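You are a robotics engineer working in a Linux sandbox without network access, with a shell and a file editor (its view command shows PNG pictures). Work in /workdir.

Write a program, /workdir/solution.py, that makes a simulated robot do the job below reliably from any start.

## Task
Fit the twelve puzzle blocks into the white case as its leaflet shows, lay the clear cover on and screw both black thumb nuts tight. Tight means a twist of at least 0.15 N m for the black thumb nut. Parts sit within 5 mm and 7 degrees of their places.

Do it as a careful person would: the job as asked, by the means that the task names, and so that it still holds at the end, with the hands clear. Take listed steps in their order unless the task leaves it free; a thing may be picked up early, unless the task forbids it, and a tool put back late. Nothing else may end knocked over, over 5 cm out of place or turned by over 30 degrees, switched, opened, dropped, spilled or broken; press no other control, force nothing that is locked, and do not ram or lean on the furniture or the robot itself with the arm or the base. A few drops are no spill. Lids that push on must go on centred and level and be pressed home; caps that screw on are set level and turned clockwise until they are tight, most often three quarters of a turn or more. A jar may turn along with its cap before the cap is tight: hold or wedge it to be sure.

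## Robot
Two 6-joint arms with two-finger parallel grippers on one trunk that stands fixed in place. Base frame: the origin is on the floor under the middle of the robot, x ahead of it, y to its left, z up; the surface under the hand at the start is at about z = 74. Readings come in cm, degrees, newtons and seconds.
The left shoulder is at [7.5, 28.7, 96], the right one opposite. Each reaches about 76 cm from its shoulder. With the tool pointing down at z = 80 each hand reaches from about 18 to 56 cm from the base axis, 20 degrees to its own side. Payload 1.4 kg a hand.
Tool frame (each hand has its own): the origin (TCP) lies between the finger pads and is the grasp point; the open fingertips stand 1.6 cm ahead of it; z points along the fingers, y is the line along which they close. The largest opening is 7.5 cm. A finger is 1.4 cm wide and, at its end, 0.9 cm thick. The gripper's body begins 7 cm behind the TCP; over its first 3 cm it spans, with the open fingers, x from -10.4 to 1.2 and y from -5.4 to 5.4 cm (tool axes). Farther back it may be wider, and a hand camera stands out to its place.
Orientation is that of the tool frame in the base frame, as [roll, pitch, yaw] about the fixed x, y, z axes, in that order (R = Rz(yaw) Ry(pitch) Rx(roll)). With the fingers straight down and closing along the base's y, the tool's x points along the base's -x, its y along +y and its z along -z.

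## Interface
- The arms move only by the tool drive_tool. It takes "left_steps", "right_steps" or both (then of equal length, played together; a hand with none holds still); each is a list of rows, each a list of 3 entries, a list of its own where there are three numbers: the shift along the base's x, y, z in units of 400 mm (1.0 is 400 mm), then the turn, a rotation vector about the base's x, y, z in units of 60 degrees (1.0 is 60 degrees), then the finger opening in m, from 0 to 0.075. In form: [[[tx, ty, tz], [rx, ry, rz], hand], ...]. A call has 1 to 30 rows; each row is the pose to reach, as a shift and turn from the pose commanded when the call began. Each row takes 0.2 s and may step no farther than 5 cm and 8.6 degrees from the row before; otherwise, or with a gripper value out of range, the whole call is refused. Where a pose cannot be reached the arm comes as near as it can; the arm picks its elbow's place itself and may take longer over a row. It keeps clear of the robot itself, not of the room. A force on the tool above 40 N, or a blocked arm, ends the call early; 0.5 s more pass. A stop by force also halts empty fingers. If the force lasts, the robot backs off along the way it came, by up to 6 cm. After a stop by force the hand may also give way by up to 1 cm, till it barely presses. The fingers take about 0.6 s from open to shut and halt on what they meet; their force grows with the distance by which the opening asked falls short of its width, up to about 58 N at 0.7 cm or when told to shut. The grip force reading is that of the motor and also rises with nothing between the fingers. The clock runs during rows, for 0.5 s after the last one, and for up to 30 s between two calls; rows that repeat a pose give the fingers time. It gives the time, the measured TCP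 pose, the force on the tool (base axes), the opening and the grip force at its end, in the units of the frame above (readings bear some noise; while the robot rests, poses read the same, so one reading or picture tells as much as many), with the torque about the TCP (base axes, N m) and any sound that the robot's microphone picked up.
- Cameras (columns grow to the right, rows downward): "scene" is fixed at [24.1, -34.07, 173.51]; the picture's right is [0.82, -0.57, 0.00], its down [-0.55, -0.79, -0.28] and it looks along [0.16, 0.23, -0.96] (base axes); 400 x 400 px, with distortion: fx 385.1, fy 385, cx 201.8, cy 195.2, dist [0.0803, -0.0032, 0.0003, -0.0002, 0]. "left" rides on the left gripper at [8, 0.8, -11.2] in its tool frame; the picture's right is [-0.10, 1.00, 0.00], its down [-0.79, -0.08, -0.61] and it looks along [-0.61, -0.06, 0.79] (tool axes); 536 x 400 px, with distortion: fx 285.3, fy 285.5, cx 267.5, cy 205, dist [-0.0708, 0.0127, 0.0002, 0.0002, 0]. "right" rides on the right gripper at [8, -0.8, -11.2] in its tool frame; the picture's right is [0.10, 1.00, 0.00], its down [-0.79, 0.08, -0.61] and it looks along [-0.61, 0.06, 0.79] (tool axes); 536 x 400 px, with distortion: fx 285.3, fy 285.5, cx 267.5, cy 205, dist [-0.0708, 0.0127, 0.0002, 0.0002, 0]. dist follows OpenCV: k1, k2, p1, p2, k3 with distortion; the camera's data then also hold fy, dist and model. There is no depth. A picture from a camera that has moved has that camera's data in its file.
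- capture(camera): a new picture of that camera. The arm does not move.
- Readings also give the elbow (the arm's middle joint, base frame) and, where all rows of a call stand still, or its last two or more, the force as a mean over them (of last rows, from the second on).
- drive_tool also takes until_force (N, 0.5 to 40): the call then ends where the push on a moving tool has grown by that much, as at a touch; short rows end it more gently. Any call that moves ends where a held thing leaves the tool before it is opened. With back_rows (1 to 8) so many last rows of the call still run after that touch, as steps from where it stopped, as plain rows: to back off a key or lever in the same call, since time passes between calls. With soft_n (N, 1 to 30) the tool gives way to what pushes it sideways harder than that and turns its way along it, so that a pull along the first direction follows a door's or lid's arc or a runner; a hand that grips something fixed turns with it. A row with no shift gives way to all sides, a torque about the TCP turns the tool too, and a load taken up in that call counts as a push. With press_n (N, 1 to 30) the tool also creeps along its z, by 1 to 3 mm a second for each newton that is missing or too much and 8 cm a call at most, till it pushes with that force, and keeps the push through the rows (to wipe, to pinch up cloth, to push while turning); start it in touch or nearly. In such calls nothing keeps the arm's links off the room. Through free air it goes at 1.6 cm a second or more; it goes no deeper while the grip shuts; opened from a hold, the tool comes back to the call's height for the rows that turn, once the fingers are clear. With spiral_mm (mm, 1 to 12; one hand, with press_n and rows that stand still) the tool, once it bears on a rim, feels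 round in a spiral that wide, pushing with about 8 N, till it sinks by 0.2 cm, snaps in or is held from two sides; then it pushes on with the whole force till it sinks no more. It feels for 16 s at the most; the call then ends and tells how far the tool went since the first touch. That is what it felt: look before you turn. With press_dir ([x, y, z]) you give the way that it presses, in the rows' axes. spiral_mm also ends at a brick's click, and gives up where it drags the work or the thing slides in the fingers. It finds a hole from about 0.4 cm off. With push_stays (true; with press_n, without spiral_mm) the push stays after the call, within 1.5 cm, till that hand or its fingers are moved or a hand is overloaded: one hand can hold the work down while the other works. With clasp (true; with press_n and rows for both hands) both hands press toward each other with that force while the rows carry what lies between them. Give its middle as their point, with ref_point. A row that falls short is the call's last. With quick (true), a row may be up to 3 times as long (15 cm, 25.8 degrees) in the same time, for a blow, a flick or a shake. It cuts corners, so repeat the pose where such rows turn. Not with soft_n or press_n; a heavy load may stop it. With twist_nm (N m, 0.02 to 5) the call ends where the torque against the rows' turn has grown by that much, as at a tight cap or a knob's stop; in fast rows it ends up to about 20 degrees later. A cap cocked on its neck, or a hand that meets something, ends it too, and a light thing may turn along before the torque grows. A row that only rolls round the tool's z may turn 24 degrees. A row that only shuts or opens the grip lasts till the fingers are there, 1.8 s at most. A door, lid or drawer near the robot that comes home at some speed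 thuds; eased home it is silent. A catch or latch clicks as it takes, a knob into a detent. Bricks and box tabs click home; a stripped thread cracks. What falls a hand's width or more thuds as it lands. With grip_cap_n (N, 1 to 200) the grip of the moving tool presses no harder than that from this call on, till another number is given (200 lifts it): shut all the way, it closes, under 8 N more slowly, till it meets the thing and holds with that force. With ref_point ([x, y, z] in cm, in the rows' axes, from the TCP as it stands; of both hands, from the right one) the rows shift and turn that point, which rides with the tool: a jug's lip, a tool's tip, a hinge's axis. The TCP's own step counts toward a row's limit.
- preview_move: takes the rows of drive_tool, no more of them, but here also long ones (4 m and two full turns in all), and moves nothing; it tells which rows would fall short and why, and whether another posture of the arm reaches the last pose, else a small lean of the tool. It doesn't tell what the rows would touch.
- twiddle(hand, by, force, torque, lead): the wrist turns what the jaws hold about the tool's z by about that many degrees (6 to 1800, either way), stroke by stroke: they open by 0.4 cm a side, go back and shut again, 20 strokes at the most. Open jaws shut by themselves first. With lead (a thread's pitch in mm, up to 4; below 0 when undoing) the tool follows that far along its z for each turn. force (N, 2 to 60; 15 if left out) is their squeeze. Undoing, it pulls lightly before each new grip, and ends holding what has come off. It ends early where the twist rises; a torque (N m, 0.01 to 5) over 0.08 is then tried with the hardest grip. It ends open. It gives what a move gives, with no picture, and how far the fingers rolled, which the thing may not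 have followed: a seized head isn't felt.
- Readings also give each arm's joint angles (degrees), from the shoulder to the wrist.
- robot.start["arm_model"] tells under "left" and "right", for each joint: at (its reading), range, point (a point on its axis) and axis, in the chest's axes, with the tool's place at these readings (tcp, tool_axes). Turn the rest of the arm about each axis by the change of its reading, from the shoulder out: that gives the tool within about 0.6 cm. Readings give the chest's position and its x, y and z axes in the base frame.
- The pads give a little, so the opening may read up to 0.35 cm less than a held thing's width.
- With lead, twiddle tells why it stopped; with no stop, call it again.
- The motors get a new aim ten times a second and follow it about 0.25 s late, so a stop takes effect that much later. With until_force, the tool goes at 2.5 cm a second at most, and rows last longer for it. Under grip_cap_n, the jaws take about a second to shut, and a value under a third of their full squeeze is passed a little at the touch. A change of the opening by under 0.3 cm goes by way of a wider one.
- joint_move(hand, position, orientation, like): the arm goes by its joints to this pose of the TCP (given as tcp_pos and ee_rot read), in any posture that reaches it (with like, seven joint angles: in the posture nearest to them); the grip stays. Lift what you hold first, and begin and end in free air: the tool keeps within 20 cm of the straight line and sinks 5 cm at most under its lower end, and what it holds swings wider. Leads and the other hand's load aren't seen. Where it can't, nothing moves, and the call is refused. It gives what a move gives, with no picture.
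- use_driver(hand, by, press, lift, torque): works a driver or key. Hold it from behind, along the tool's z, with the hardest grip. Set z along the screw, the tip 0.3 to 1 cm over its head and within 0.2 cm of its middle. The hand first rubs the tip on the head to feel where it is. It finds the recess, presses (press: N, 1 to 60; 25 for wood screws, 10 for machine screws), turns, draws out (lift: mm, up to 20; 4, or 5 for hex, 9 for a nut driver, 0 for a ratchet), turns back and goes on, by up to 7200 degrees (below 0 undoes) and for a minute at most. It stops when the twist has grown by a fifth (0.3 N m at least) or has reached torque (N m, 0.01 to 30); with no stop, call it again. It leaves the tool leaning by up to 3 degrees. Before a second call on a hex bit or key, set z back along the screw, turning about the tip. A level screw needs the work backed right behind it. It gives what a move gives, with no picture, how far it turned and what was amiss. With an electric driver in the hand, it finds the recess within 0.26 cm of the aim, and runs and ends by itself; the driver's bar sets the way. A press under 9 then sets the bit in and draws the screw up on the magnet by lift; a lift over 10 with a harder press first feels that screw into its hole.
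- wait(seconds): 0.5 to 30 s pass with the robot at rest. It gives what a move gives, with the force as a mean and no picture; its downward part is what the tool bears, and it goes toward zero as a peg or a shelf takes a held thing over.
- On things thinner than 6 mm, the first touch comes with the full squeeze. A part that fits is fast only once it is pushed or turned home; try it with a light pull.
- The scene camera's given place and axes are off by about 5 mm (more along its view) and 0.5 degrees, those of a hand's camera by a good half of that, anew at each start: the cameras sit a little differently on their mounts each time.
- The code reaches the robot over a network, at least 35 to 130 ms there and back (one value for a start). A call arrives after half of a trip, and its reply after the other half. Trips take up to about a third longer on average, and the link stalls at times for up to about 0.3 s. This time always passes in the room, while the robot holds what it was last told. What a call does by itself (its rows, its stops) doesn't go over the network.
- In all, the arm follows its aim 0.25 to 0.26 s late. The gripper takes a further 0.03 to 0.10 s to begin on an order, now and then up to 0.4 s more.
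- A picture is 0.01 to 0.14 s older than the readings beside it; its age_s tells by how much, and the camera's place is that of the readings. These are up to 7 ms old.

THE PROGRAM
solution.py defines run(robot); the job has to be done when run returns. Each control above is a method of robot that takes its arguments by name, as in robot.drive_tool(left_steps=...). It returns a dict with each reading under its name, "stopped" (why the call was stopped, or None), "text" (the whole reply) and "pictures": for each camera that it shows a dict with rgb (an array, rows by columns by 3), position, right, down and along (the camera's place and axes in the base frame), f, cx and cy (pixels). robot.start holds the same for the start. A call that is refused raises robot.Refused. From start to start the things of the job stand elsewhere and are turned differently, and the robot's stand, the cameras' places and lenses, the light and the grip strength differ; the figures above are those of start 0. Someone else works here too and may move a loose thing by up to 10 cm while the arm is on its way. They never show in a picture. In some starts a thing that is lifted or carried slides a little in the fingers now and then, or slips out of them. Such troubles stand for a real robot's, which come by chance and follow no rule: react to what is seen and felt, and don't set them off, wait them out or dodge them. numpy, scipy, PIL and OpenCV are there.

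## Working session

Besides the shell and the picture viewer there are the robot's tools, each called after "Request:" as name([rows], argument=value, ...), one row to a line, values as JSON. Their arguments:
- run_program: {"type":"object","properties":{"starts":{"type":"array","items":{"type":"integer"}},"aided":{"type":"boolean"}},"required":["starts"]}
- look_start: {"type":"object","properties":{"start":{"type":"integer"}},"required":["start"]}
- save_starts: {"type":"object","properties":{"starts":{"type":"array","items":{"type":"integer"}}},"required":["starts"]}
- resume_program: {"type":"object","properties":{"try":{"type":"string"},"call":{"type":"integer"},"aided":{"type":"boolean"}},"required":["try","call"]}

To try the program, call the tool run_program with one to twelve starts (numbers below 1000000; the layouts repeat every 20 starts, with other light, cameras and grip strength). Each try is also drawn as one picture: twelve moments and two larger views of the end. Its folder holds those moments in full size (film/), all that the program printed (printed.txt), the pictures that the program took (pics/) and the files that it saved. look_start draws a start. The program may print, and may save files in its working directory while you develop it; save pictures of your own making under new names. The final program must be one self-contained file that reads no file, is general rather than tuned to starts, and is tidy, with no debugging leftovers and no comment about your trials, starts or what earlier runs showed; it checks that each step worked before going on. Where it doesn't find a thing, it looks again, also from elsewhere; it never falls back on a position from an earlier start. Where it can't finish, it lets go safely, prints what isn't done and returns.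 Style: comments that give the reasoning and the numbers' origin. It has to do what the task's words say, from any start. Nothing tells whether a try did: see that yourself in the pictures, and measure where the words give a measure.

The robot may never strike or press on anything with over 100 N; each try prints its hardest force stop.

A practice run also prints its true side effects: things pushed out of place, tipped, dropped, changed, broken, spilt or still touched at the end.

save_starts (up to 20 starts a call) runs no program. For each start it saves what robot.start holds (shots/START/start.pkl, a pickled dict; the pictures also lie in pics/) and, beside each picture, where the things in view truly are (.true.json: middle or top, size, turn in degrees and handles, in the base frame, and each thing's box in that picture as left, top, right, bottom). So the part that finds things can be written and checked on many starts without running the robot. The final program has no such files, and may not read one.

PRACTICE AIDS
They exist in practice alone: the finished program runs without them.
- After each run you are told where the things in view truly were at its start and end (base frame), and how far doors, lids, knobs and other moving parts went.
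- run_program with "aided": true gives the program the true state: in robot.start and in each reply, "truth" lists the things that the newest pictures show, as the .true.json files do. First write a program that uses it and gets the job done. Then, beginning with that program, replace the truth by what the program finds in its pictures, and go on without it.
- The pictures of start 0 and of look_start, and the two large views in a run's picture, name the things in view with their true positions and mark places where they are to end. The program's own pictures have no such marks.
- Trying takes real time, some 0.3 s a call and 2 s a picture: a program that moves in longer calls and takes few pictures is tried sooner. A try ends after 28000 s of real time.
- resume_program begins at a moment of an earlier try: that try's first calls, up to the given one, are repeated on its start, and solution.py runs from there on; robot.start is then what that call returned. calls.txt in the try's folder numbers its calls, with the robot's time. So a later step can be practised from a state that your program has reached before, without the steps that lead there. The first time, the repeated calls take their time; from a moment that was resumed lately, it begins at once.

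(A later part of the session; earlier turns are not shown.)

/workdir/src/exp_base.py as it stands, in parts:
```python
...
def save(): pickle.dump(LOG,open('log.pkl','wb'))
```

Request:
run_program(starts=[120,121,122,123,125,127,128,129,130,131,132,146])

```text
start 120: the program ran to its end; ended at 1601 s after 782 calls; force stops 0; side effects: none; picture: runs/033_start120/film.png
truly, at the start (base frame, cm): puzzle case middle [42.4, -3.0, 75.9], turned -90.0 degrees; straight puzzle block middle [34.3, 18.0, 74.9], turned -169.0 degrees; squat puzzle block middle [50.6, 23.9, 74.9], turned 44.0 degrees; branched puzzle block middle [60.0, -23.0, 74.9], turned -90.0 degrees; corner puzzle block middle [52.9, -25.6, 74.9], turned -140.0 degrees; elbow puzzle block middle [63.6, -32.2, 74.9], turned 55.0 degrees; cross puzzle block middle [67.7, 21.1, 74.9], turned -7.0 degrees; forked puzzle block middle [43.6, -26.0, 74.9], turned -97.0 degrees; zigzag puzzle block middle [57.5, 10.5, 74.9], turned 19.0 degrees; arch puzzle block middle [45.6, -36.4, 74.9], turned 175.0 degrees; hammer puzzle block middle [40.4, 16.0, 74.9], turned -91.0 degrees; stair puzzle block middle [36.2, 27.3, 74.9], turned 60.0 degrees; stepped puzzle block middle [36.7, -34.7, 74.9], turned 168.0 degrees; window cover middle [56.5, -6.0, 75.1], turned -90.0 degrees; black thumb nut middle [33.6, 10.8, 74.7], turned 175.0 degrees; black thumb nut middle [59.9, 19.2, 74.7], turned -135.0 degrees
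truly, at the end (base frame, cm): puzzle case middle [43.3, -2.7, 75.9], turned -86.0 degrees; straight puzzle block middle [43.6, 4.6, 75.4], turned -86.0 degrees; squat puzzle block middle [45.3, 2.3, 75.4], turned -87.0 degrees; branched puzzle block middle [46.5, -2.5, 75.4], turned -86.0 degrees; corner puzzle block middle [46.1, -8.2, 75.4], turned -86.0 degrees; elbow puzzle block middle [45.2, -5.9, 75.4], turned -86.0 degrees; cross puzzle block middle [44.0, -0.3, 75.4], turned -175.0 degrees; forked puzzle block middle [42.6, -3.6, 75.4], turned -86.0 degrees; zigzag puzzle block middle [42.8, -6.7, 75.4], turned 94.0 degrees; arch puzzle block middle [41.4, -9.3, 75.4], turned -86.0 degrees; hammer puzzle block middle [40.5, 2.7, 75.4], turned -87.0 degrees; stair puzzle block middle [40.8, -0.6, 75.4], turned -86.0 degrees; stepped puzzle block middle [40.3, -4.6, 75.4], turned -86.0 degrees; window cover middle [43.3, -2.8, 77.5], turned -86.0 degrees; black thumb nut middle [43.9, -12.5, 77.5], turned 154.0 degrees; black thumb nut middle [42.7, 7.1, 77.5], turned -40.0 degrees
Held up, as the P did not go in.
Held up, as the left arm was stopped (stopped in row 12 (left hand): the held thing left the tool; the commanded pose is now the measured one).

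start 121: the program ran to its end; ended at 1349 s after 658 calls; force stops 0; side effects: none; picture: runs/033_start121/film.png
truly, at the start (base frame, cm): puzzle case middle [38.0, -4.9, 75.9], turned -86.0 degrees; straight puzzle block middle [52.2, 26.4, 74.9], turned -7.0 degrees; squat puzzle block middle [32.4, 20.7, 74.9], turned 3.0 degrees; branched puzzle block middle [51.2, -28.6, 74.9], turned -112.0 degrees; corner puzzle block middle [31.6, -35.8, 74.9], turned 151.0 degrees; elbow puzzle block middle [59.5, -32.8, 74.9], turned 149.0 degrees; cross puzzle block middle [44.3, 25.7, 74.9], turned -69.0 degrees; forked puzzle block middle [31.5, -25.5, 74.9], turned 160.0 degrees; zigzag puzzle block middle [42.0, 15.7, 74.9], turned -37.0 degrees; arch puzzle block middle [43.4, -21.6, 74.9], turned -39.0 degrees; hammer puzzle block middle [50.7, 14.9, 74.9], turned -139.0 degrees; stair puzzle block middle [68.2, 23.8, 74.9], turned 62.0 degrees; stepped puzzle block middle [44.6, -30.7, 74.9], turned 95.0 degrees; window cover middle [51.5, -6.0, 75.1], turned -90.0 degrees; black thumb nut middle [30.2, 12.0, 74.7], turned 20.0 degrees; black thumb nut middle [32.0, 27.1, 74.7], turned 17.0 degrees
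truly, at the end (base frame, cm): puzzle case middle [37.8, -4.7, 75.9], turned -85.0 degrees; straight puzzle block middle [38.0, 2.6, 75.4], turned -85.0 degrees; squat puzzle block middle [39.8, 0.4, 75.4], turned -85.0 degrees; branched puzzle block middle [41.0, -4.5, 75.4], turned -85.0 degrees; corner puzzle block middle [40.7, -10.2, 75.4], turned -85.0 degrees; elbow puzzle block middle [39.7, -7.8, 75.4], turned -86.0 degrees; cross puzzle block middle [38.4, -2.3, 75.4], turned -85.0 degrees; forked puzzle block middle [37.2, -5.6, 75.4], turned -85.0 degrees; zigzag puzzle block middle [37.4, -8.8, 75.4], turned -85.0 degrees; arch puzzle block middle [36.0, -11.3, 75.4], turned -83.0 degrees; hammer puzzle block middle [35.0, 0.6, 75.4], turned -84.0 degrees; stair puzzle block middle [35.3, -2.6, 75.4], turned -85.0 degrees; stepped puzzle block middle [34.9, -6.7, 75.4], turned -85.0 degrees; window cover middle [37.7, -4.8, 77.5], turned -86.0 degrees; black thumb nut middle [38.6, -14.5, 77.5], turned -2.0 degrees; black thumb nut middle [36.9, 5.0, 77.5], turned -3.0 degrees

start 122: the program ran to its end; ended at 1362 s after 673 calls; force stops 0; side effects: none; picture: runs/033_start122/film.png
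truly, at the start (base frame, cm): puzzle case middle [34.9, 4.5, 75.9], turned -91.0 degrees; straight puzzle block middle [53.5, 32.7, 74.9], turned -69.0 degrees; squat puzzle block middle [43.5, 32.1, 74.9], turned -97.0 degrees; corner puzzle block middle [34.9, -26.0, 74.9], turned 159.0 degrees; elbow puzzle block middle [60.2, -22.9, 74.9], turned 17.0 degrees; cross puzzle block middle [63.0, 30.5, 74.9], turned 155.0 degrees; forked puzzle block middle [31.6, -18.2, 74.9], turned -4.0 degrees; zigzag puzzle block middle [32.8, 36.8, 74.9], turned 9.0 degrees; arch puzzle block middle [51.4, -10.9, 74.9], turned 51.0 degrees; hammer puzzle block middle [46.0, 23.4, 74.9], turned 82.0 degrees; stair puzzle block middle [36.8, 24.2, 74.9], turned -60.0 degrees; stepped puzzle block middle [39.9, -12.9, 74.9], turned -145.0 degrees; window cover middle [50.7, 5.8, 75.1], turned -84.0 degrees; black thumb nut middle [55.3, 26.4, 74.7], turned 151.0 degrees; black thumb nut middle [29.4, 21.9, 74.7], turned 14.0 degrees; brass thumb nut middle [36.5, -33.5, 74.7], turned 0.0 degrees
truly, at the end (base frame, cm): puzzle case middle [34.8, 4.5, 75.9], turned -91.0 degrees; straight puzzle block middle [35.7, 11.8, 75.4], turned -91.0 degrees; squat puzzle block middle [37.3, 9.3, 75.4], turned -91.0 degrees; branched puzzle block middle [38.0, 4.4, 75.4], turned -90.0 degrees; corner puzzle block middle [37.2, -1.2, 75.4], turned -90.0 degrees; elbow puzzle block middle [36.5, 1.2, 75.4], turned -90.0 degrees; cross puzzle block middle [35.7, 6.9, 75.4], turned -180.0 degrees; forked puzzle block middle [34.2, 3.6, 75.4], turned -90.0 degrees; zigzag puzzle block middle [34.1, 0.5, 75.4], turned 90.0 degrees; arch puzzle block middle [32.4, -1.9, 75.4], turned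 -90.0 degrees; hammer puzzle block middle [32.5, 10.1, 75.4], turned -90.0 degrees; stair puzzle block middle [32.5, 6.9, 75.4], turned -90.0 degrees; stepped puzzle block middle [31.8, 2.8, 75.4], turned -91.0 degrees; window cover middle [34.9, 4.5, 77.5], turned -91.0 degrees; black thumb nut middle [34.9, 14.3, 77.5], turned 126.0 degrees; black thumb nut middle [34.7, -5.3, 77.5], turned 78.0 degrees

start 123: the program ran to its end; ended at 1327 s after 646 calls; force stops 0; side effects: none; picture: runs/033_start123/film.png
truly, at the start (base frame, cm): puzzle case middle [40.0, 3.8, 75.9], turned -88.0 degrees; straight puzzle block middle [70.4, 32.3, 74.9], turned 61.0 degrees; squat puzzle block middle [33.7, 19.7, 74.9], turned -4.0 degrees; branched puzzle block middle [46.4, -26.7, 74.9], turned -122.0 degrees; corner puzzle block middle [31.4, -18.2, 74.9], turned -34.0 degrees; elbow puzzle block middle [68.7, -24.6, 74.9], turned -81.0 degrees; cross puzzle block middle [49.2, 33.9, 74.9], turned -103.0 degrees; forked puzzle block middle [40.1, -12.3, 74.9], turned -178.0 degrees; zigzag puzzle block middle [49.4, 22.3, 74.9], turned -42.0 degrees; arch puzzle block middle [39.3, -19.1, 74.9], turned 174.0 degrees; hammer puzzle block middle [58.0, 30.9, 74.9], turned 100.0 degrees; stair puzzle block middle [39.8, 23.9, 74.9], turned -84.0 degrees; stepped puzzle block middle [48.7, -17.4, 74.9], turned -96.0 degrees; window cover middle [54.5, 0.1, 75.1], turned -81.0 degrees; black thumb nut middle [39.7, 30.9, 74.7], turned -13.0 degrees; black thumb nut middle [41.0, 36.6, 74.7], turned 120.0 degrees
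truly, at the end (base frame, cm): puzzle case middle [39.7, 3.5, 75.9], turned -87.0 degrees; straight puzzle block middle [40.2, 10.7, 75.4], turned 93.0 degrees; squat puzzle block middle [41.8, 8.4, 75.4], turned -87.0 degrees; branched puzzle block middle [42.9, 3.7, 75.4], turned -87.0 degrees; corner puzzle block middle [42.3, -1.9, 75.4], turned -87.0 degrees; elbow puzzle block middle [41.5, 0.4, 75.4], turned -87.0 degrees; cross puzzle block middle [40.4, 6.0, 75.4], turned -177.0 degrees; forked puzzle block middle [39.0, 2.6, 75.4], turned -87.0 degrees; zigzag puzzle block middle [39.2, -0.6, 75.4], turned -88.0 degrees; arch puzzle block middle [37.6, -3.1, 75.4], turned -87.0 degrees; hammer puzzle block middle [37.0, 9.0, 75.4], turned -87.0 degrees; stair puzzle block middle [37.3, 5.7, 75.4], turned -86.0 degrees; stepped puzzle block middle [36.7, 1.7, 75.4], turned -87.0 degrees; window cover middle [39.7, 3.6, 77.5], turned -87.0 degrees; black thumb nut middle [40.2, -6.3, 77.5], turned -94.0 degrees; black thumb nut middle [39.2, 13.3, 77.5], turned 99.0 degrees

start 125: the program ran to its end; ended at 1454 s after 681 calls; force stops 0; side effects: none; picture: runs/033_start125/film.png
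truly, at the start (base frame, cm): puzzle case middle [36.9, -13.0, 75.9], turned -91.0 degrees; straight puzzle block middle [53.0, 9.9, 74.9], turned -100.0 degrees; squat puzzle block middle [43.6, 5.9, 74.9], turned -152.0 degrees; branched puzzle block middle [42.4, -27.7, 74.9], turned -178.0 degrees; corner puzzle block middle [48.5, -38.0, 74.9], turned -116.0 degrees; elbow puzzle block middle [58.8, -23.0, 74.9], turned 111.0 degrees; cross puzzle block middle [49.8, 16.5, 74.9], turned 107.0 degrees; forked puzzle block middle [36.3, -36.6, 74.9], turned -40.0 degrees; zigzag puzzle block middle [37.7, 13.1, 74.9], turned 12.0 degrees; arch puzzle block middle [69.8, -34.3, 74.9], turned 144.0 degrees; hammer puzzle block middle [67.0, 25.8, 74.9], turned -132.0 degrees; stair puzzle block middle [44.9, 23.7, 74.9], turned -95.0 degrees; stepped puzzle block middle [51.2, -20.3, 74.9], turned -1.0 degrees; window cover middle [56.5, -6.0, 75.1], turned -90.0 degrees; black thumb nut middle [37.5, 1.2, 74.7], turned 12.0 degrees; black thumb nut middle [35.0, 20.6, 74.7], turned 167.0 degrees
truly, at the end (base frame, cm): puzzle case middle [36.6, -13.2, 75.9], turned -89.0 degrees; straight puzzle block middle [37.3, -6.0, 75.4], turned -89.0 degrees; squat puzzle block middle [38.8, -8.3, 75.4], turned -89.0 degrees; branched puzzle block middle [39.7, -13.2, 75.4], turned -89.0 degrees; corner puzzle block middle [39.1, -18.8, 75.4], turned -89.0 degrees; elbow puzzle block middle [38.2, -16.4, 75.4], turned -88.0 degrees; cross puzzle block middle [37.3, -10.8, 75.4], turned -180.0 degrees; forked puzzle block middle [35.8, -13.9, 75.4], turned -89.0 degrees; zigzag puzzle block middle [35.9, -17.2, 75.4], turned -89.0 degrees; arch puzzle block middle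 [34.3, -19.6, 75.4], turned -89.0 degrees; hammer puzzle block middle [34.0, -7.7, 75.4], turned -89.0 degrees; stair puzzle block middle [34.1, -10.9, 75.4], turned -88.0 degrees; stepped puzzle block middle [33.4, -14.8, 75.4], turned -89.0 degrees; window cover middle [36.6, -13.2, 77.5], turned 91.0 degrees; black thumb nut middle [36.4, -3.4, 77.5], turned -9.0 degrees; black thumb nut middle [36.8, -23.0, 77.5], turned 142.0 degrees

start 127: the program ran to its end; ended at 1293 s after 649 calls; force stops 0; side effects: none; picture: runs/033_start127/film.png
truly, at the start (base frame, cm): puzzle case middle [36.6, -2.3, 75.9], turned 83.0 degrees; straight puzzle block middle [60.8, 30.5, 74.9], turned 86.0 degrees; squat puzzle block middle [29.4, 19.4, 74.9], turned -52.0 degrees; branched puzzle block middle [55.1, -22.4, 74.9], turned -91.0 degrees; corner puzzle block middle [41.2, -32.8, 74.9], turned -95.0 degrees; elbow puzzle block middle [42.0, -24.1, 74.9], turned 20.0 degrees; cross puzzle block middle [34.9, 26.6, 74.9], turned -164.0 degrees; forked puzzle block middle [32.8, -24.8, 74.9], turned -174.0 degrees; zigzag puzzle block middle [50.4, 16.2, 74.9], turned 67.0 degrees; arch puzzle block middle [34.3, -36.9, 74.9], turned 178.0 degrees; hammer puzzle block middle [66.4, 24.0, 74.9], turned 156.0 degrees; stair puzzle block middle [51.5, 24.3, 74.9], turned 144.0 degrees; stepped puzzle block middle [49.0, -32.6, 74.9], turned 53.0 degrees; window cover middle [50.7, -5.7, 75.1], turned -92.0 degrees; black thumb nut middle [33.3, 12.9, 74.7], turned 114.0 degrees; black thumb nut middle [40.2, 18.6, 74.7], turned -10.0 degrees
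truly, at the end (base frame, cm): puzzle case middle [37.0, -2.3, 75.9], turned 82.0 degrees; straight puzzle block middle [38.9, 4.7, 75.4], turned 82.0 degrees; squat puzzle block middle [40.1, 2.2, 75.4], turned -98.0 degrees; branched puzzle block middle [40.2, -2.6, 75.4], turned -98.0 degrees; corner puzzle block middle [38.7, -8.0, 75.4], turned -97.0 degrees; elbow puzzle block middle [38.2, -5.6, 75.4], turned -97.0 degrees; cross puzzle block middle [38.3, 0.0, 75.4], turned -98.0 degrees; forked puzzle block middle [36.1, -3.0, 75.4], turned -98.0 degrees; zigzag puzzle block middle [35.7, -6.1, 75.4], turned 81.0 degrees; arch puzzle block middle [33.9, -8.3, 75.4], turned -97.0 degrees; hammer puzzle block middle [35.4, 3.5, 75.4], turned -98.0 degrees; stair puzzle block middle [35.0, 0.4, 75.4], turned -98.0 degrees; stepped puzzle block middle [33.7, -3.4, 75.4], turned -98.0 degrees; window cover middle [36.9, -2.3, 77.5], turned -98.0 degrees; black thumb nut middle [35.7, -12.0, 77.5], turned -130.0 degrees; black thumb nut middle [38.3, 7.4, 77.5], turned -47.0 degrees
Held up, as the I is not where it was.

start 128: the program ran to its end; ended at 1468 s after 727 calls; force stops 0; side effects: none; picture: runs/033_start128/film.png
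truly, at the start (base frame, cm): puzzle case middle [37.6, 9.6, 75.9], turned -83.0 degrees; straight puzzle block middle [68.0, 37.1, 74.9], turned 44.0 degrees; squat puzzle block middle [45.6, 30.7, 74.9], turned 89.0 degrees; branched puzzle block middle [44.5, -24.3, 74.9], turned 83.0 degrees; corner puzzle block middle [31.3, -8.5, 74.9], turned 109.0 degrees; elbow puzzle block middle [52.0, -15.2, 74.9], turned 3.0 degrees; cross puzzle block middle [40.0, 41.8, 74.9], turned -174.0 degrees; forked puzzle block middle [44.4, -8.5, 74.9], turned 2.0 degrees; zigzag puzzle block middle [31.7, 38.9, 74.9], turned -18.0 degrees; arch puzzle block middle [36.8, -22.3, 74.9], turned -155.0 degrees; hammer puzzle block middle [48.3, 37.0, 74.9], turned 158.0 degrees; stair puzzle block middle [31.0, 29.2, 74.9], turned -85.0 degrees; stepped puzzle block middle [52.5, -8.1, 74.9], turned 95.0 degrees; window cover middle [51.5, 9.0, 75.1], turned -90.0 degrees; black thumb nut middle [57.3, 35.1, 74.7], turned 4.0 degrees; black thumb nut middle [27.8, 15.2, 74.7], turned -14.0 degrees
truly, at the end (base frame, cm): puzzle case middle [37.6, 9.3, 75.9], turned -84.0 degrees; straight puzzle block middle [37.6, 16.5, 75.4], turned 96.0 degrees; squat puzzle block middle [39.4, 14.3, 75.4], turned -83.0 degrees; branched puzzle block middle [40.8, 9.6, 75.4], turned -84.0 degrees; corner puzzle block middle [40.6, 4.0, 75.4], turned -83.0 degrees; elbow puzzle block middle [39.6, 6.2, 75.4], turned -83.0 degrees; cross puzzle block middle [38.2, 11.7, 75.4], turned -83.0 degrees; forked puzzle block middle [37.0, 8.4, 75.4], turned -83.0 degrees; zigzag puzzle block middle [37.3, 5.3, 75.4], turned -84.0 degrees; arch puzzle block middle [35.9, 2.7, 75.4], turned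 -83.0 degrees; hammer puzzle block middle [34.6, 14.7, 75.4], turned -84.0 degrees; stair puzzle block middle [35.0, 11.4, 75.4], turned -82.0 degrees; stepped puzzle block middle [34.7, 7.3, 75.4], turned -83.0 degrees; window cover middle [37.5, 9.2, 77.5], turned -84.0 degrees; black thumb nut middle [36.5, 19.1, 77.5], turned 107.0 degrees; black thumb nut middle [38.7, -0.4, 77.5], turned -31.0 degrees
Held up, as the P is not where it was.
Held up, as the left hand could not be lined up.

start 129: the program ran to its end; ended at 1311 s after 654 calls; force stops 0; side effects: none; picture: runs/033_start129/film.png
truly, at the start (base frame, cm): puzzle case middle [30.6, -0.4, 75.9], turned -94.0 degrees; straight puzzle block middle [44.2, 30.0, 74.9], turned 116.0 degrees; squat puzzle block middle [24.1, 26.4, 74.9], turned -78.0 degrees; branched puzzle block middle [50.6, -29.6, 74.9], turned -98.0 degrees; corner puzzle block middle [42.7, -29.9, 74.9], turned 1.0 degrees; elbow puzzle block middle [61.4, -30.3, 74.9], turned 169.0 degrees; cross puzzle block middle [40.0, 22.5, 74.9], turned 100.0 degrees; forked puzzle block middle [49.2, -19.3, 74.9], turned 46.0 degrees; zigzag puzzle block middle [31.3, 25.5, 74.9], turned 87.0 degrees; arch puzzle block middle [34.0, -28.3, 74.9], turned 163.0 degrees; hammer puzzle block middle [46.3, 14.7, 74.9], turned -76.0 degrees; stair puzzle block middle [23.6, 17.7, 74.9], turned 130.0 degrees; stepped puzzle block middle [34.8, -18.4, 74.9], turned -160.0 degrees; window cover middle [45.9, -1.9, 75.1], turned -87.0 degrees; black thumb nut middle [35.1, 17.0, 74.7], turned -94.0 degrees; black thumb nut middle [49.7, 22.4, 74.7], turned -9.0 degrees
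truly, at the end (base frame, cm): puzzle case middle [30.8, -0.6, 75.9], turned -94.0 degrees; straight puzzle block middle [32.2, 6.5, 75.4], turned 85.0 degrees; squat puzzle block middle [33.6, 3.9, 75.4], turned -94.0 degrees; branched puzzle block middle [34.1, -0.9, 75.4], turned -94.0 degrees; corner puzzle block middle [32.9, -6.4, 75.4], turned -94.0 degrees; elbow puzzle block middle [32.3, -4.0, 75.4], turned -94.0 degrees; cross puzzle block middle [31.9, 1.7, 75.4], turned 176.0 degrees; forked puzzle block middle [30.1, -1.3, 75.4], turned -94.0 degrees; zigzag puzzle block middle [30.0, -4.4, 75.4], turned 86.0 degrees; arch puzzle block middle [28.1, -6.9, 75.4], turned -94.0 degrees; hammer puzzle block middle [28.9, 5.1, 75.4], turned -94.0 degrees; stair puzzle block middle [28.7, 1.9, 75.4], turned -94.0 degrees; stepped puzzle block middle [27.6, -2.0, 75.4], turned -94.0 degrees; window cover middle [30.9, -0.7, 77.5], turned -94.0 degrees; black thumb nut middle [30.2, -10.3, 77.5], turned -33.0 degrees; black thumb nut middle [31.5, 9.2, 77.5], turned -37.0 degrees

start 130: the program ran to its end; ended at 1388 s after 653 calls; force stops 0; side effects: none; picture: runs/033_start130/film.png
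truly, at the start (base frame, cm): puzzle case middle [35.2, 3.7, 75.9], turned -81.0 degrees; straight puzzle block middle [48.6, 29.7, 74.9], turned -5.0 degrees; squat puzzle block middle [31.4, 33.7, 74.9], turned 43.0 degrees; branched puzzle block middle [56.3, -22.2, 74.9], turned 117.0 degrees; corner puzzle block middle [38.1, -19.1, 74.9], turned -7.0 degrees; elbow puzzle block middle [47.7, -19.7, 74.9], turned 9.0 degrees; cross puzzle block middle [43.5, 28.5, 74.9], turned -90.0 degrees; forked puzzle block middle [30.1, -19.5, 74.9], turned 1.0 degrees; zigzag puzzle block middle [36.4, 23.5, 74.9], turned -17.0 degrees; arch puzzle block middle [47.1, -12.1, 74.9], turned -62.0 degrees; hammer puzzle block middle [55.1, 25.9, 74.9], turned 175.0 degrees; stair puzzle block middle [47.5, 20.4, 74.9], turned 146.0 degrees; stepped puzzle block middle [30.1, -29.3, 74.9], turned -80.0 degrees; window cover middle [51.5, 4.0, 75.1], turned -90.0 degrees; black thumb nut middle [43.7, 35.2, 74.7], turned 49.0 degrees; black thumb nut middle [66.2, 36.7, 74.7], turned 7.0 degrees
truly, at the end (base frame, cm): puzzle case middle [35.3, 3.5, 75.9], turned -83.0 degrees; straight puzzle block middle [35.3, 10.7, 75.4], turned -83.0 degrees; squat puzzle block middle [37.2, 8.5, 75.4], turned -83.0 degrees; branched puzzle block middle [38.5, 3.9, 75.4], turned -84.0 degrees; corner puzzle block middle [38.3, -1.9, 75.4], turned -83.0 degrees; elbow puzzle block middle [37.3, 0.4, 75.4], turned -84.0 degrees; cross puzzle block middle [35.9, 6.0, 75.4], turned 7.0 degrees; forked puzzle block middle [34.7, 2.5, 75.4], turned -83.0 degrees; zigzag puzzle block middle [35.0, -0.6, 75.4], turned -84.0 degrees; arch puzzle block middle [33.7, -3.2, 75.4], turned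 -83.0 degrees; hammer puzzle block middle [32.4, 8.8, 75.4], turned -83.0 degrees; stair puzzle block middle [32.8, 5.6, 75.4], turned -82.0 degrees; stepped puzzle block middle [32.4, 1.4, 75.4], turned -83.0 degrees; window cover middle [35.3, 3.4, 77.5], turned -83.0 degrees; black thumb nut middle [36.5, -6.2, 77.5], turned 33.0 degrees; black thumb nut middle [34.1, 13.2, 77.5], turned -2.0 degrees

start 131: the program ran to its end; ended at 1558 s after 747 calls; force stops 0; side effects: none; picture: runs/033_start131/film.png
truly, at the start (base frame, cm): puzzle case middle [38.6, -0.8, 75.9], turned -89.0 degrees; straight puzzle block middle [69.7, 30.4, 74.9], turned -46.0 degrees; squat puzzle block middle [53.4, 16.7, 74.9], turned -3.0 degrees; branched puzzle block middle [55.2, -20.6, 74.9], turned 121.0 degrees; corner puzzle block middle [44.4, -30.9, 74.9], turned 16.0 degrees; elbow puzzle block middle [75.2, -25.5, 74.9], turned -92.0 degrees; cross puzzle block middle [36.5, 22.1, 74.9], turned -55.0 degrees; forked puzzle block middle [39.8, -17.2, 74.9], turned -178.0 degrees; zigzag puzzle block middle [45.8, 17.2, 74.9], turned 99.0 degrees; arch puzzle block middle [36.9, -24.1, 74.9], turned 97.0 degrees; hammer puzzle block middle [47.0, 24.7, 74.9], turned -100.0 degrees; stair puzzle block middle [36.9, 31.8, 74.9], turned -157.0 degrees; stepped puzzle block middle [47.0, -18.1, 74.9], turned 61.0 degrees; window cover middle [53.6, 0.5, 75.1], turned -82.0 degrees; black thumb nut middle [56.6, 26.1, 74.7], turned -98.0 degrees; black thumb nut middle [43.9, 33.5, 74.7], turned 135.0 degrees
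truly, at the end (base frame, cm): puzzle case middle [38.4, -1.2, 75.9], turned -90.0 degrees; straight puzzle block middle [39.3, 6.0, 75.4], turned -91.0 degrees; squat puzzle block middle [40.8, 3.6, 75.4], turned -91.0 degrees; branched puzzle block middle [41.6, -1.3, 75.4], turned -90.0 degrees; corner puzzle block middle [40.8, -6.9, 75.4], turned -90.0 degrees; elbow puzzle block middle [40.0, -4.4, 75.4], turned -91.0 degrees; cross puzzle block middle [39.2, 1.2, 75.4], turned 1.0 degrees; forked puzzle block middle [37.7, -2.0, 75.4], turned -89.0 degrees; zigzag puzzle block middle [37.6, -5.1, 75.4], turned 91.0 degrees; arch puzzle block middle [36.0, -7.7, 75.4], turned -90.0 degrees; hammer puzzle block middle [36.1, 4.4, 75.4], turned -91.0 degrees; stair puzzle block middle [36.1, 1.1, 75.4], turned -90.0 degrees; stepped puzzle block middle [35.3, -2.9, 75.4], turned -89.0 degrees; window cover middle [38.3, -1.3, 77.5], turned -90.0 degrees; black thumb nut middle [38.4, 8.6, 77.5], turned -124.0 degrees; black thumb nut middle [38.4, -11.0, 77.5], turned 79.0 degrees

start 132: the program ran to its end; ended at 1396 s after 673 calls; force stops 0; side effects: none; picture: runs/033_start132/film.png
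truly, at the start (base frame, cm): puzzle case middle [41.5, 4.0, 75.9], turned -90.0 degrees; straight puzzle block middle [66.7, 37.3, 74.9], turned 107.0 degrees; squat puzzle block middle [39.3, 28.3, 74.9], turned 35.0 degrees; branched puzzle block middle [47.4, -27.9, 74.9], turned 86.0 degrees; corner puzzle block middle [37.4, -25.5, 74.9], turned -136.0 degrees; elbow puzzle block middle [46.7, -12.2, 74.9], turned 84.0 degrees; cross puzzle block middle [37.1, 36.5, 74.9], turned 126.0 degrees; forked puzzle block middle [33.9, -11.1, 74.9], turned 77.0 degrees; zigzag puzzle block middle [50.2, 28.2, 74.9], turned 119.0 degrees; arch puzzle block middle [40.8, -16.9, 74.9], turned 11.0 degrees; hammer puzzle block middle [45.0, 36.1, 74.9], turned -159.0 degrees; stair puzzle block middle [39.1, 20.3, 74.9], turned 86.0 degrees; stepped puzzle block middle [57.2, -18.4, 74.9], turned 55.0 degrees; window cover middle [57.3, 5.4, 75.1], turned -90.0 degrees; black thumb nut middle [57.7, 22.9, 74.7], turned -143.0 degrees; black thumb nut middle [60.6, 28.6, 74.7], turned 167.0 degrees
truly, at the end (base frame, cm): puzzle case middle [41.0, 3.8, 75.9], turned -90.0 degrees; straight puzzle block middle [41.7, 11.1, 75.4], turned -90.0 degrees; squat puzzle block middle [43.3, 8.6, 75.4], turned -89.0 degrees; branched puzzle block middle [44.1, 3.8, 75.4], turned -90.0 degrees; corner puzzle block middle [43.4, -1.8, 75.4], turned -89.0 degrees; elbow puzzle block middle [42.6, 0.6, 75.4], turned -90.0 degrees; cross puzzle block middle [41.8, 6.3, 75.4], turned -179.0 degrees; forked puzzle block middle [40.3, 3.0, 75.4], turned -89.0 degrees; zigzag puzzle block middle [40.3, -0.2, 75.4], turned 90.0 degrees; arch puzzle block middle [38.7, -2.5, 75.4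], turned -90.0 degrees; hammer puzzle block middle [38.6, 9.4, 75.4], turned -89.0 degrees; stair puzzle block middle [38.6, 6.2, 75.4], turned -89.0 degrees; stepped puzzle block middle [38.0, 2.2, 75.4], turned -90.0 degrees; window cover middle [41.0, 3.7, 77.5], turned -90.0 degrees; black thumb nut middle [41.1, -6.0, 77.5], turned 165.0 degrees; black thumb nut middle [41.0, 13.6, 77.5], turned -97.0 degrees

start 146: the program ran to its end; ended at 1433 s after 683 calls; force stops 0; side effects: none; picture: runs/033_start146/film.png
truly, at the start (base frame, cm): puzzle case middle [29.5, -11.2, 75.9], turned -89.0 degrees; straight puzzle block middle [42.5, 8.0, 74.9], turned 41.0 degrees; squat puzzle block middle [33.6, 19.6, 74.9], turned 73.0 degrees; branched puzzle block middle [50.8, -29.1, 74.9], turned -84.0 degrees; corner puzzle block middle [55.6, -39.5, 74.9], turned 64.0 degrees; elbow puzzle block middle [44.5, -37.5, 74.9], turned -99.0 degrees; cross puzzle block middle [43.3, 22.4, 74.9], turned 87.0 degrees; forked puzzle block middle [27.5, -42.5, 74.9], turned 79.0 degrees; zigzag puzzle block middle [25.2, 7.9, 74.9], turned -10.0 degrees; arch puzzle block middle [25.0, -33.0, 74.9], turned 65.0 degrees; hammer puzzle block middle [53.8, 23.3, 74.9], turned 164.0 degrees; stair puzzle block middle [58.9, 15.5, 74.9], turned 89.0 degrees; stepped puzzle block middle [35.8, -28.9, 74.9], turned -70.0 degrees; window cover middle [43.5, -10.8, 75.1], turned -94.0 degrees; black thumb nut middle [34.3, 6.1, 74.7], turned 84.0 degrees; black thumb nut middle [52.7, 15.6, 74.7], turned -174.0 degrees
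truly, at the end (base frame, cm): puzzle case middle [29.3, -11.0, 75.9], turned -88.0 degrees; straight puzzle block middle [29.8, -3.7, 75.4], turned 92.0 degrees; squat puzzle block middle [31.5, -6.0, 75.4], turned -88.0 degrees; branched puzzle block middle [32.5, -10.9, 75.4], turned -88.0 degrees; corner puzzle block middle [31.9, -16.5, 75.4], turned -87.0 degrees; elbow puzzle block middle [31.0, -14.2, 75.4], turned -88.0 degrees; cross puzzle block middle [30.0, -8.6, 75.4], turned -178.0 degrees; forked puzzle block middle [28.5, -11.8, 75.4], turned -88.0 degrees; zigzag puzzle block middle [28.6, -15.1, 75.4], turned 93.0 degrees; arch puzzle block middle [27.2, -17.5, 75.4], turned -88.0 degrees; hammer puzzle block middle [26.7, -5.4, 75.4], turned -88.0 degrees; stair puzzle block middle [26.9, -8.8, 75.4], turned -88.0 degrees; stepped puzzle block middle [26.2, -12.8, 75.4], turned -88.0 degrees; window cover middle [29.3, -11.0, 77.5], turned -88.0 degrees; black thumb nut middle [29.7, -20.8, 77.5], turned 65.0 degrees; black thumb nut middle [29.0, -1.2, 77.5], turned -17.0 degrees
Held up, as the V is not where it was.
```

View /workdir/runs/033_start127/film.png

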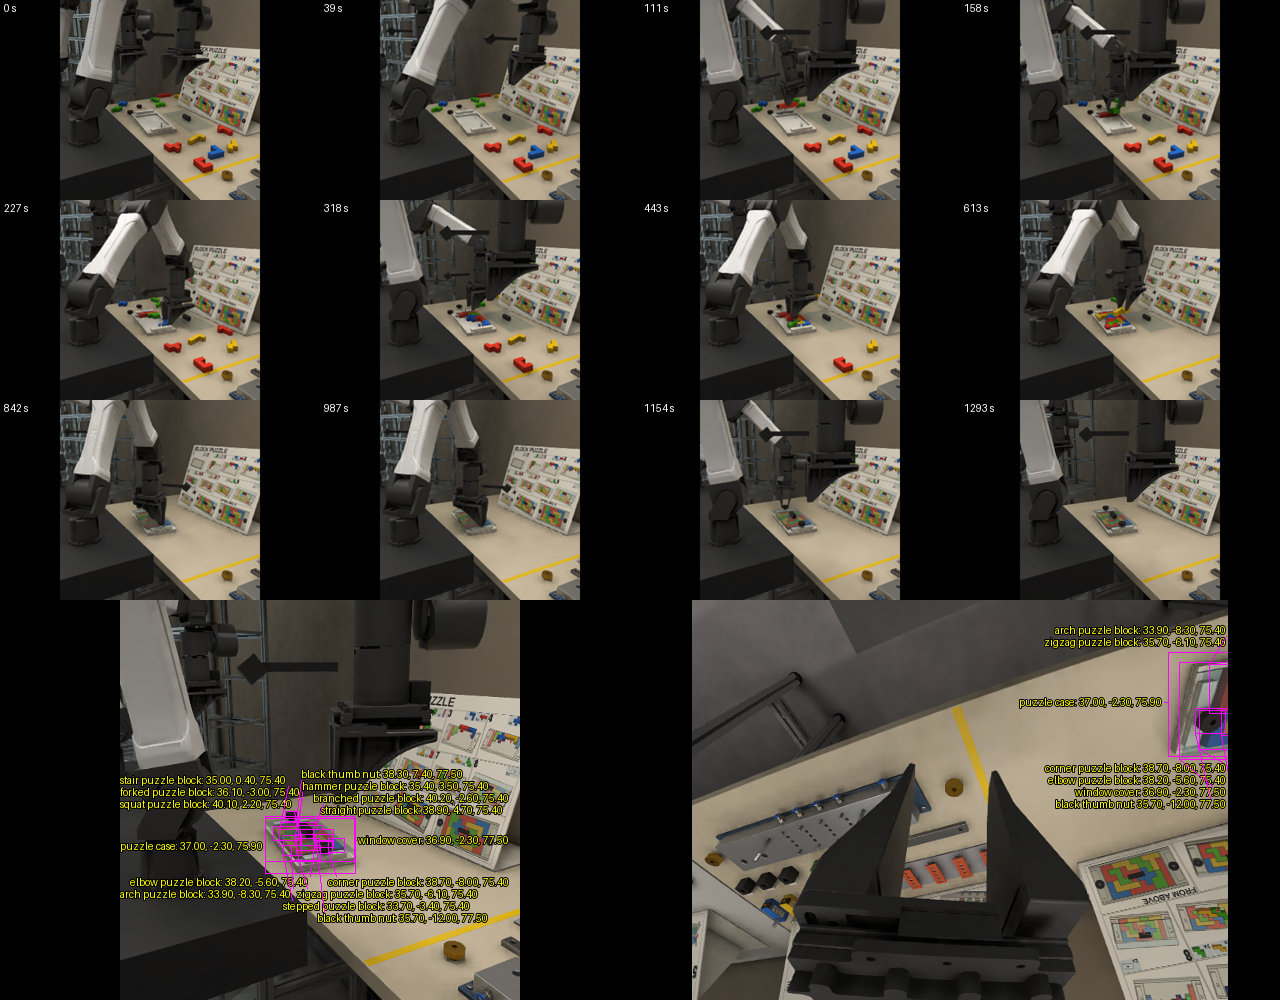

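```bash
cd /workdir && cp solution.py final_033.py && ls runs/033_start127 runs/033_start127/film && cat runs/033_start127/printed.txt && grep -n -i "leaflet" solution.py
```

```text
runs/033_start127:
calls.txt
film
film.png
pics
printed.txt
solution.py

runs/033_start127/film:
00_0s.png
01_39s.png
02_111s.png
03_158s.png
04_227s.png
05_318s.png
06_443s.png
07_613s.png
08_842s.png
09_987s.png
10_1154s.png
11_1293s.png
Held up, as the I is not where it was.
179:# The leaflet's view from above, far row first, and the order of its steps. The blocks go by their
367:# The leaflet is 42 cm wide and leans back by 18 degrees. It is given in that leaning frame, from
369:LEAFLET_LEAN = 18
370:LEAFLET = Shape(WHITE, [[[0, -21, 0], [14, 21, 36]]])
372:# between the tape and the bench's left edge. The next job's leaflet and parts lie beyond the tape.
374:NEXT_LEAFLET = Shape(WHITE, [[[1, -90, 0], [14, -38.5, 45]]])
690:    """The frames of the leaflet and of the bench, from the white paper and the yellow tape."""
691:    slope = ry(LEAFLET_LEAN)[:, 2]
818:        self.leaflet = self.bench = None
827:        leaning = pose(ry(LEAFLET_LEAN), 0)
828:        return [(LEAFLET, self.leaflet @ leaning), (NEXT_LEAFLET, self.bench @ leaning),
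987:        return -38 < x < 17 and abs(y) < 40 and not (x > 1 and abs(point[1] - self.leaflet[1, 3]) < 20)
1295:        # The case, the cover and the leaflet are all bluer than the bench.
1846:# high and near enough to clear the leaflet and the rack wherever those stand, and they vary all
1908:        self.world.leaflet, self.world.bench = find_bench(views, self.case.local)
1947:        shape, leaflet = self.world.fixtures()[0]
1956:                hidden = cast([(shape, shifted(leaflet, -eye))], (spot - eye)[None])[0][0] < 1
2382:        """(what it does, the step) in the order of the leaflet."""
```

```bash
cd /workdir && sed -n 170,260p solution.py; ls runs/033_start127/pics | head -30; ls runs/033_start127/pics | wc -l; ls v | head -50
```

```text
# -------------------------------------------------------------------------------------- shapes
# All sizes were measured in hand camera pictures. A shape's origin is the middle of its underside.

RED, YELLOW, GREEN, BLUE, WHITE, BLACK, GLASS, BENCH, HAND = range(9)
TINTS = np.array([[190, 50, 38], [200, 160, 30], [75, 145, 35], [35, 85, 165], [200, 197, 192],
                  [40, 40, 40], [130, 135, 110], [185, 168, 143]], float)

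# The leaflet's view from above, far row first, and the order of its steps. The blocks go by their
# usual pentomino letters.
LAYOUT = ['IPPYYYYVVV',
          'IPPXYLLLLV',
          'IPXXXFZZLV',
          'ITWXFFFZUU',
          'ITWWNNFZZU',
          'TTTWWNNNUU']
ORDER = 'IPVYXLZFTUNW'
COLOURS = dict(I=RED, Y=RED, F=RED, U=RED, L=YELLOW, T=YELLOW, N=YELLOW,
               P=GREEN, Z=GREEN, W=GREEN, X=BLUE, V=BLUE)
CELL, BLOCK_HEIGHT = 1.6, 1.8
INSET = 0.075       # a block's edge shows this far inside its cells: half the play, and a bevel
CHAMFER = 0.22      # lead-in round a block's underside
FLOOR, WALL, BOSS, STUD_TOP = 0.54, 1.47, 2.45, 3.9     # heights in the case
STUD_X = 9.8
PLATE, HANDLE_TOP = 0.45, 2.22                           # heights on the cover
NUT_RADIUS, NUT_WIDTH, NUT_HEIGHT = 1.27, 2.55, 1.55


def rectangle(x0, x1, y0, y1):
    return np.array([[x0, y0], [x1, y0], [x1, y1], [x0, y1]], float)


def circle(radius, n):
    angles = np.arange(n) * 2 * np.pi / n
    return radius * np.c_[np.cos(angles), np.sin(angles)]


def prism_edges(outline, bottom, top, colour, rim_only=False, bevel=0.0):
    """Edges of a prism with an anticlockwise outline (clockwise for a hole), and of a bevel under it.

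    An edge is (start, end, the normals of its two faces, the ways across those faces), and a colour.
    """
    edges = []
    points = np.c_[outline, np.zeros(len(outline))]
    for a, b, c in zip(points, np.roll(points, -1, 0), np.roll(points, -2, 0)):
        along, onward = unit(b - a), unit(c - b)
        out = np.cross(along, UP)
        side = (top - bottom) * UP
        edges.append([a + top * UP, b + top * UP, UP, out, -out, -side])
        if not rim_only:
            under, across = (unit(out - UP), -bevel * (out + UP)) if bevel else (-UP, -out)
            edges.append([a + bottom * UP, b + bottom * UP, out, under, side, across])
            if bevel:
                foot = bottom * UP + across
                edges.append([a + foot + bevel * along, b + foot - bevel * along, under, -UP, -across, -out])
            if onward @ out < 0:
                edges.append([b + bottom * UP, b + top * UP, out, np.cross(onward, UP),
                              -along, onward])
    return [(edge, colour) for edge in edges]


class Shape:
    """Boxes (low and high corner) that hide and hit other things, and edges to fit in pictures."""

    def __init__(self, colour, boxes, edges=(), period=360, is_round=False):
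        self.colour, self.period, self.is_round = colour, period, is_round
        self.boxes = np.array(boxes, float)
        self.edges = np.array([edge for edge, _ in edges]).reshape(-1, 6, 3)
        self.edge_colours = np.array([colour for _, colour in edges])
        self.low, self.high = self.boxes[:, 0].min(0), self.boxes[:, 1].max(0)
        self.radius = np.linalg.norm(np.maximum(-self.low, self.high)[:2])
        if is_round:
            self.radius = self.high[0]
            self.hulls = [np.array([[*p, z] for p in circle(box[1, 0], 16) for z in box[:, 2]])
                          for box in self.boxes]
        else:
            self.hulls = [grid(*box.T).reshape(-1, 3) for box in self.boxes]
        self.corners = np.vstack(self.hulls)
        self.stances = [np.eye(4)]      # the ways in which it can lie on the bench

    def distances(self, points):
        """How far points in the shape's own frame are from it; negative inside."""
        middle, half = self.boxes.mean(1), np.diff(self.boxes, axis=1)[:, 0] / 2
        beyond = np.abs(points[:, None] - middle) - half
        if self.is_round:
            beyond[..., 0] = np.linalg.norm(points[:, None, :2], axis=2) - half[:, 0]
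            beyond[..., 1] = -np.inf
        return (np.linalg.norm(np.maximum(beyond, 0), axis=2) + np.minimum(beyond.max(2), 0)).min(1)


000_left.json
000_left.png
000_right.json
000_right.png
000_scene.json
000_scene.png
001_left.json
001_left.png
002_right.json
002_right.png
007_left.json
007_left.png
009_left.json
009_left.png
012_left.json
012_left.png
014_left.json
014_left.png
017_left.json
017_left.png
019_left.json
019_left.png
023_right.json
023_right.png
026_right.json
026_right.png
028_right.json
028_right.png
031_right.json
031_right.png
426
a.png
l0.png
lefts.png
m_new.txt
m_old.txt
r0.png
s0.png
scenes0.png
scenes1.png
scenes2.png
scenes3.png
```

Request:
look_start(start=127)

```text
time: 0.0
left_tcp_pos: [26.77, 5.94, 95.88]
left_ee_rot: [179.9, 0.4, 179.9]
left_ft_force: [-0.2, -0.9, 0.5]
left_moment: [0.01, 0.05, -0.02]
left_grip_width: 7.52
left_grip_force: 0.1
left_joint angles: [43.9, 16.6, 0.0, 90.2, 72.9, 90.3, 43.8]
left_elbow: [12.79, 23.05, 121.41]
right_tcp_pos: [34.42, -19.29, 95.87]
right_ee_rot: [179.6, 0.1, 180.0]
right_ft_force: [0.0, 1.2, 0.3]
right_moment: [-0.01, -0.02, 0.01]
right_grip_width: 7.5
right_grip_force: 0.0
right_joint angles: [17.9, 16.0, 0.0, 91.2, 72.7, 89.7, 17.9]
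right_elbow: [14.67, -27.06, 121.4]
chest position: [-0.01, -0.0, 96.01]
chest axes: [[1.0, 0.0, 0.0], [0.0, 1.0, 0.0], [0.0, 0.0, 1.0]]
pictures: runs/034_start127/pics/000_scene.png, runs/034_start127/pics/000_right.png, runs/034_start127/pics/000_left.png
```

View /workdir/runs/034_start127/pics/000_scene.png

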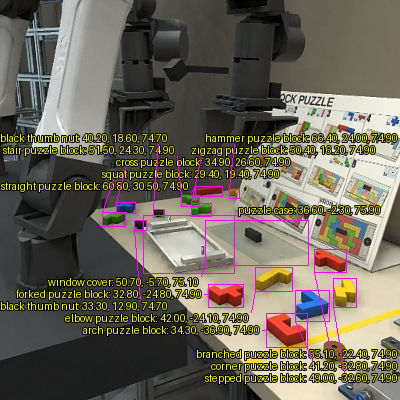

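```bash
cd /workdir && python3 - <<'E'
from PIL import Image
import glob
fs=sorted(glob.glob('runs/033_start127/pics/*.png'))
print([f.split('/')[-1] for f in fs[:30]])
ims=[Image.open(f) for f in ['runs/033_start127/pics/000_left.png','runs/033_start127/pics/001_left.png','runs/033_start127/pics/002_right.png','runs/033_start127/pics/000_right.png']]
W=Image.new('RGB',(536*2*3//2,400*2*3//2))
for i,im in enumerate(ims): W.paste(im.resize((804,600),Image.LANCZOS),((i%2)*804,(i//2)*600))
W.save('v/a.png')
E
ls shots | head -30; cat shots/7/pics/000_scene.true.json 2>/dev/null | head -c 1500
```

```text
['000_left.png', '000_right.png', '000_scene.png', '001_left.png', '002_right.png', '007_left.png', '009_left.png', '012_left.png', '014_left.png', '017_left.png', '019_left.png', '023_right.png', '026_right.png', '028_right.png', '031_right.png', '033_right.png', '036_right.png', '043_left.png', '044_left.png', '046_left.png', '049_left.png', '051_left.png', '056_left.png', '059_left.png', '061_left.png', '064_left.png', '066_left.png', '069_left.png', '072_left.png', '075_left.png']
0
1
10
11
12
13
14
15
16
17
18
19
2
3
4
5
6
7
8
9
{"time_s": 0.0, "things": [{"name": "puzzle case", "centre": [36.6, -2.3, 75.9], "size": [22.0, 11.1, 3.9], "yaw": 83.0, "tilt": 0, "foot_top_z": [74.0, 77.9], "box": [161, 198, 231, 245]}, {"name": "straight puzzle block", "centre": [60.8, 30.5, 74.9], "size": [1.5, 7.9, 1.8], "yaw": 86.0, "tilt": 0, "foot_top_z": [74.0, 75.8], "box": [59, 227, 77, 248]}, {"name": "squat puzzle block", "centre": [29.4, 19.4, 74.9], "size": [3.1, 4.7, 1.8], "yaw": -52.0, "tilt": 0, "foot_top_z": [74.0, 75.8], "box": [151, 270, 166, 284]}, {"name": "branched puzzle block", "centre": [55.1, -22.4, 74.9], "size": [6.3, 3.1, 1.8], "yaw": -91.0, "tilt": 0, "foot_top_z":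 [74.0, 75.8], "box": [189, 156, 204, 170]}, {"name": "corner puzzle block", "centre": [41.2, -32.8, 74.9], "size": [4.7, 4.7, 1.8], "yaw": -95.0, "tilt": 0, "foot_top_z": [74.0, 75.8], "box": [237, 161, 255, 174]}, {"name": "elbow puzzle block", "centre": [42.0, -24.1, 74.9], "size": [6.3, 3.1, 1.8], "yaw": 20.0, "tilt": 0, "foot_top_z": [74.0, 75.8], "box": [218, 174, 236, 188]}, {"name": "cross puzzle block", "centre": [34.9, 26.6, 74.9], "size": [4.7, 4.7, 1.8], "yaw": -164.0, "tilt": 0, "foot_top_z": [74.0, 75.8], "box": [122, 272, 137, 288]}, {"name": "forked puzzle block", "centre": [32.8, -24.8, 74.9], "size": [4.7, 4.7, 1.8], "yaw": -174.0, "tilt": 0, "foot_top_z": [74.0, 75.8], "box": [241, 188, 255, 203]}, {"name": "zigzag puzzle block", "centre": [50.4, 16.2, 74.9], "size": [4.7, 4.7, 1.8], "yaw": 67.0, "tilt": 0, "foot_
```

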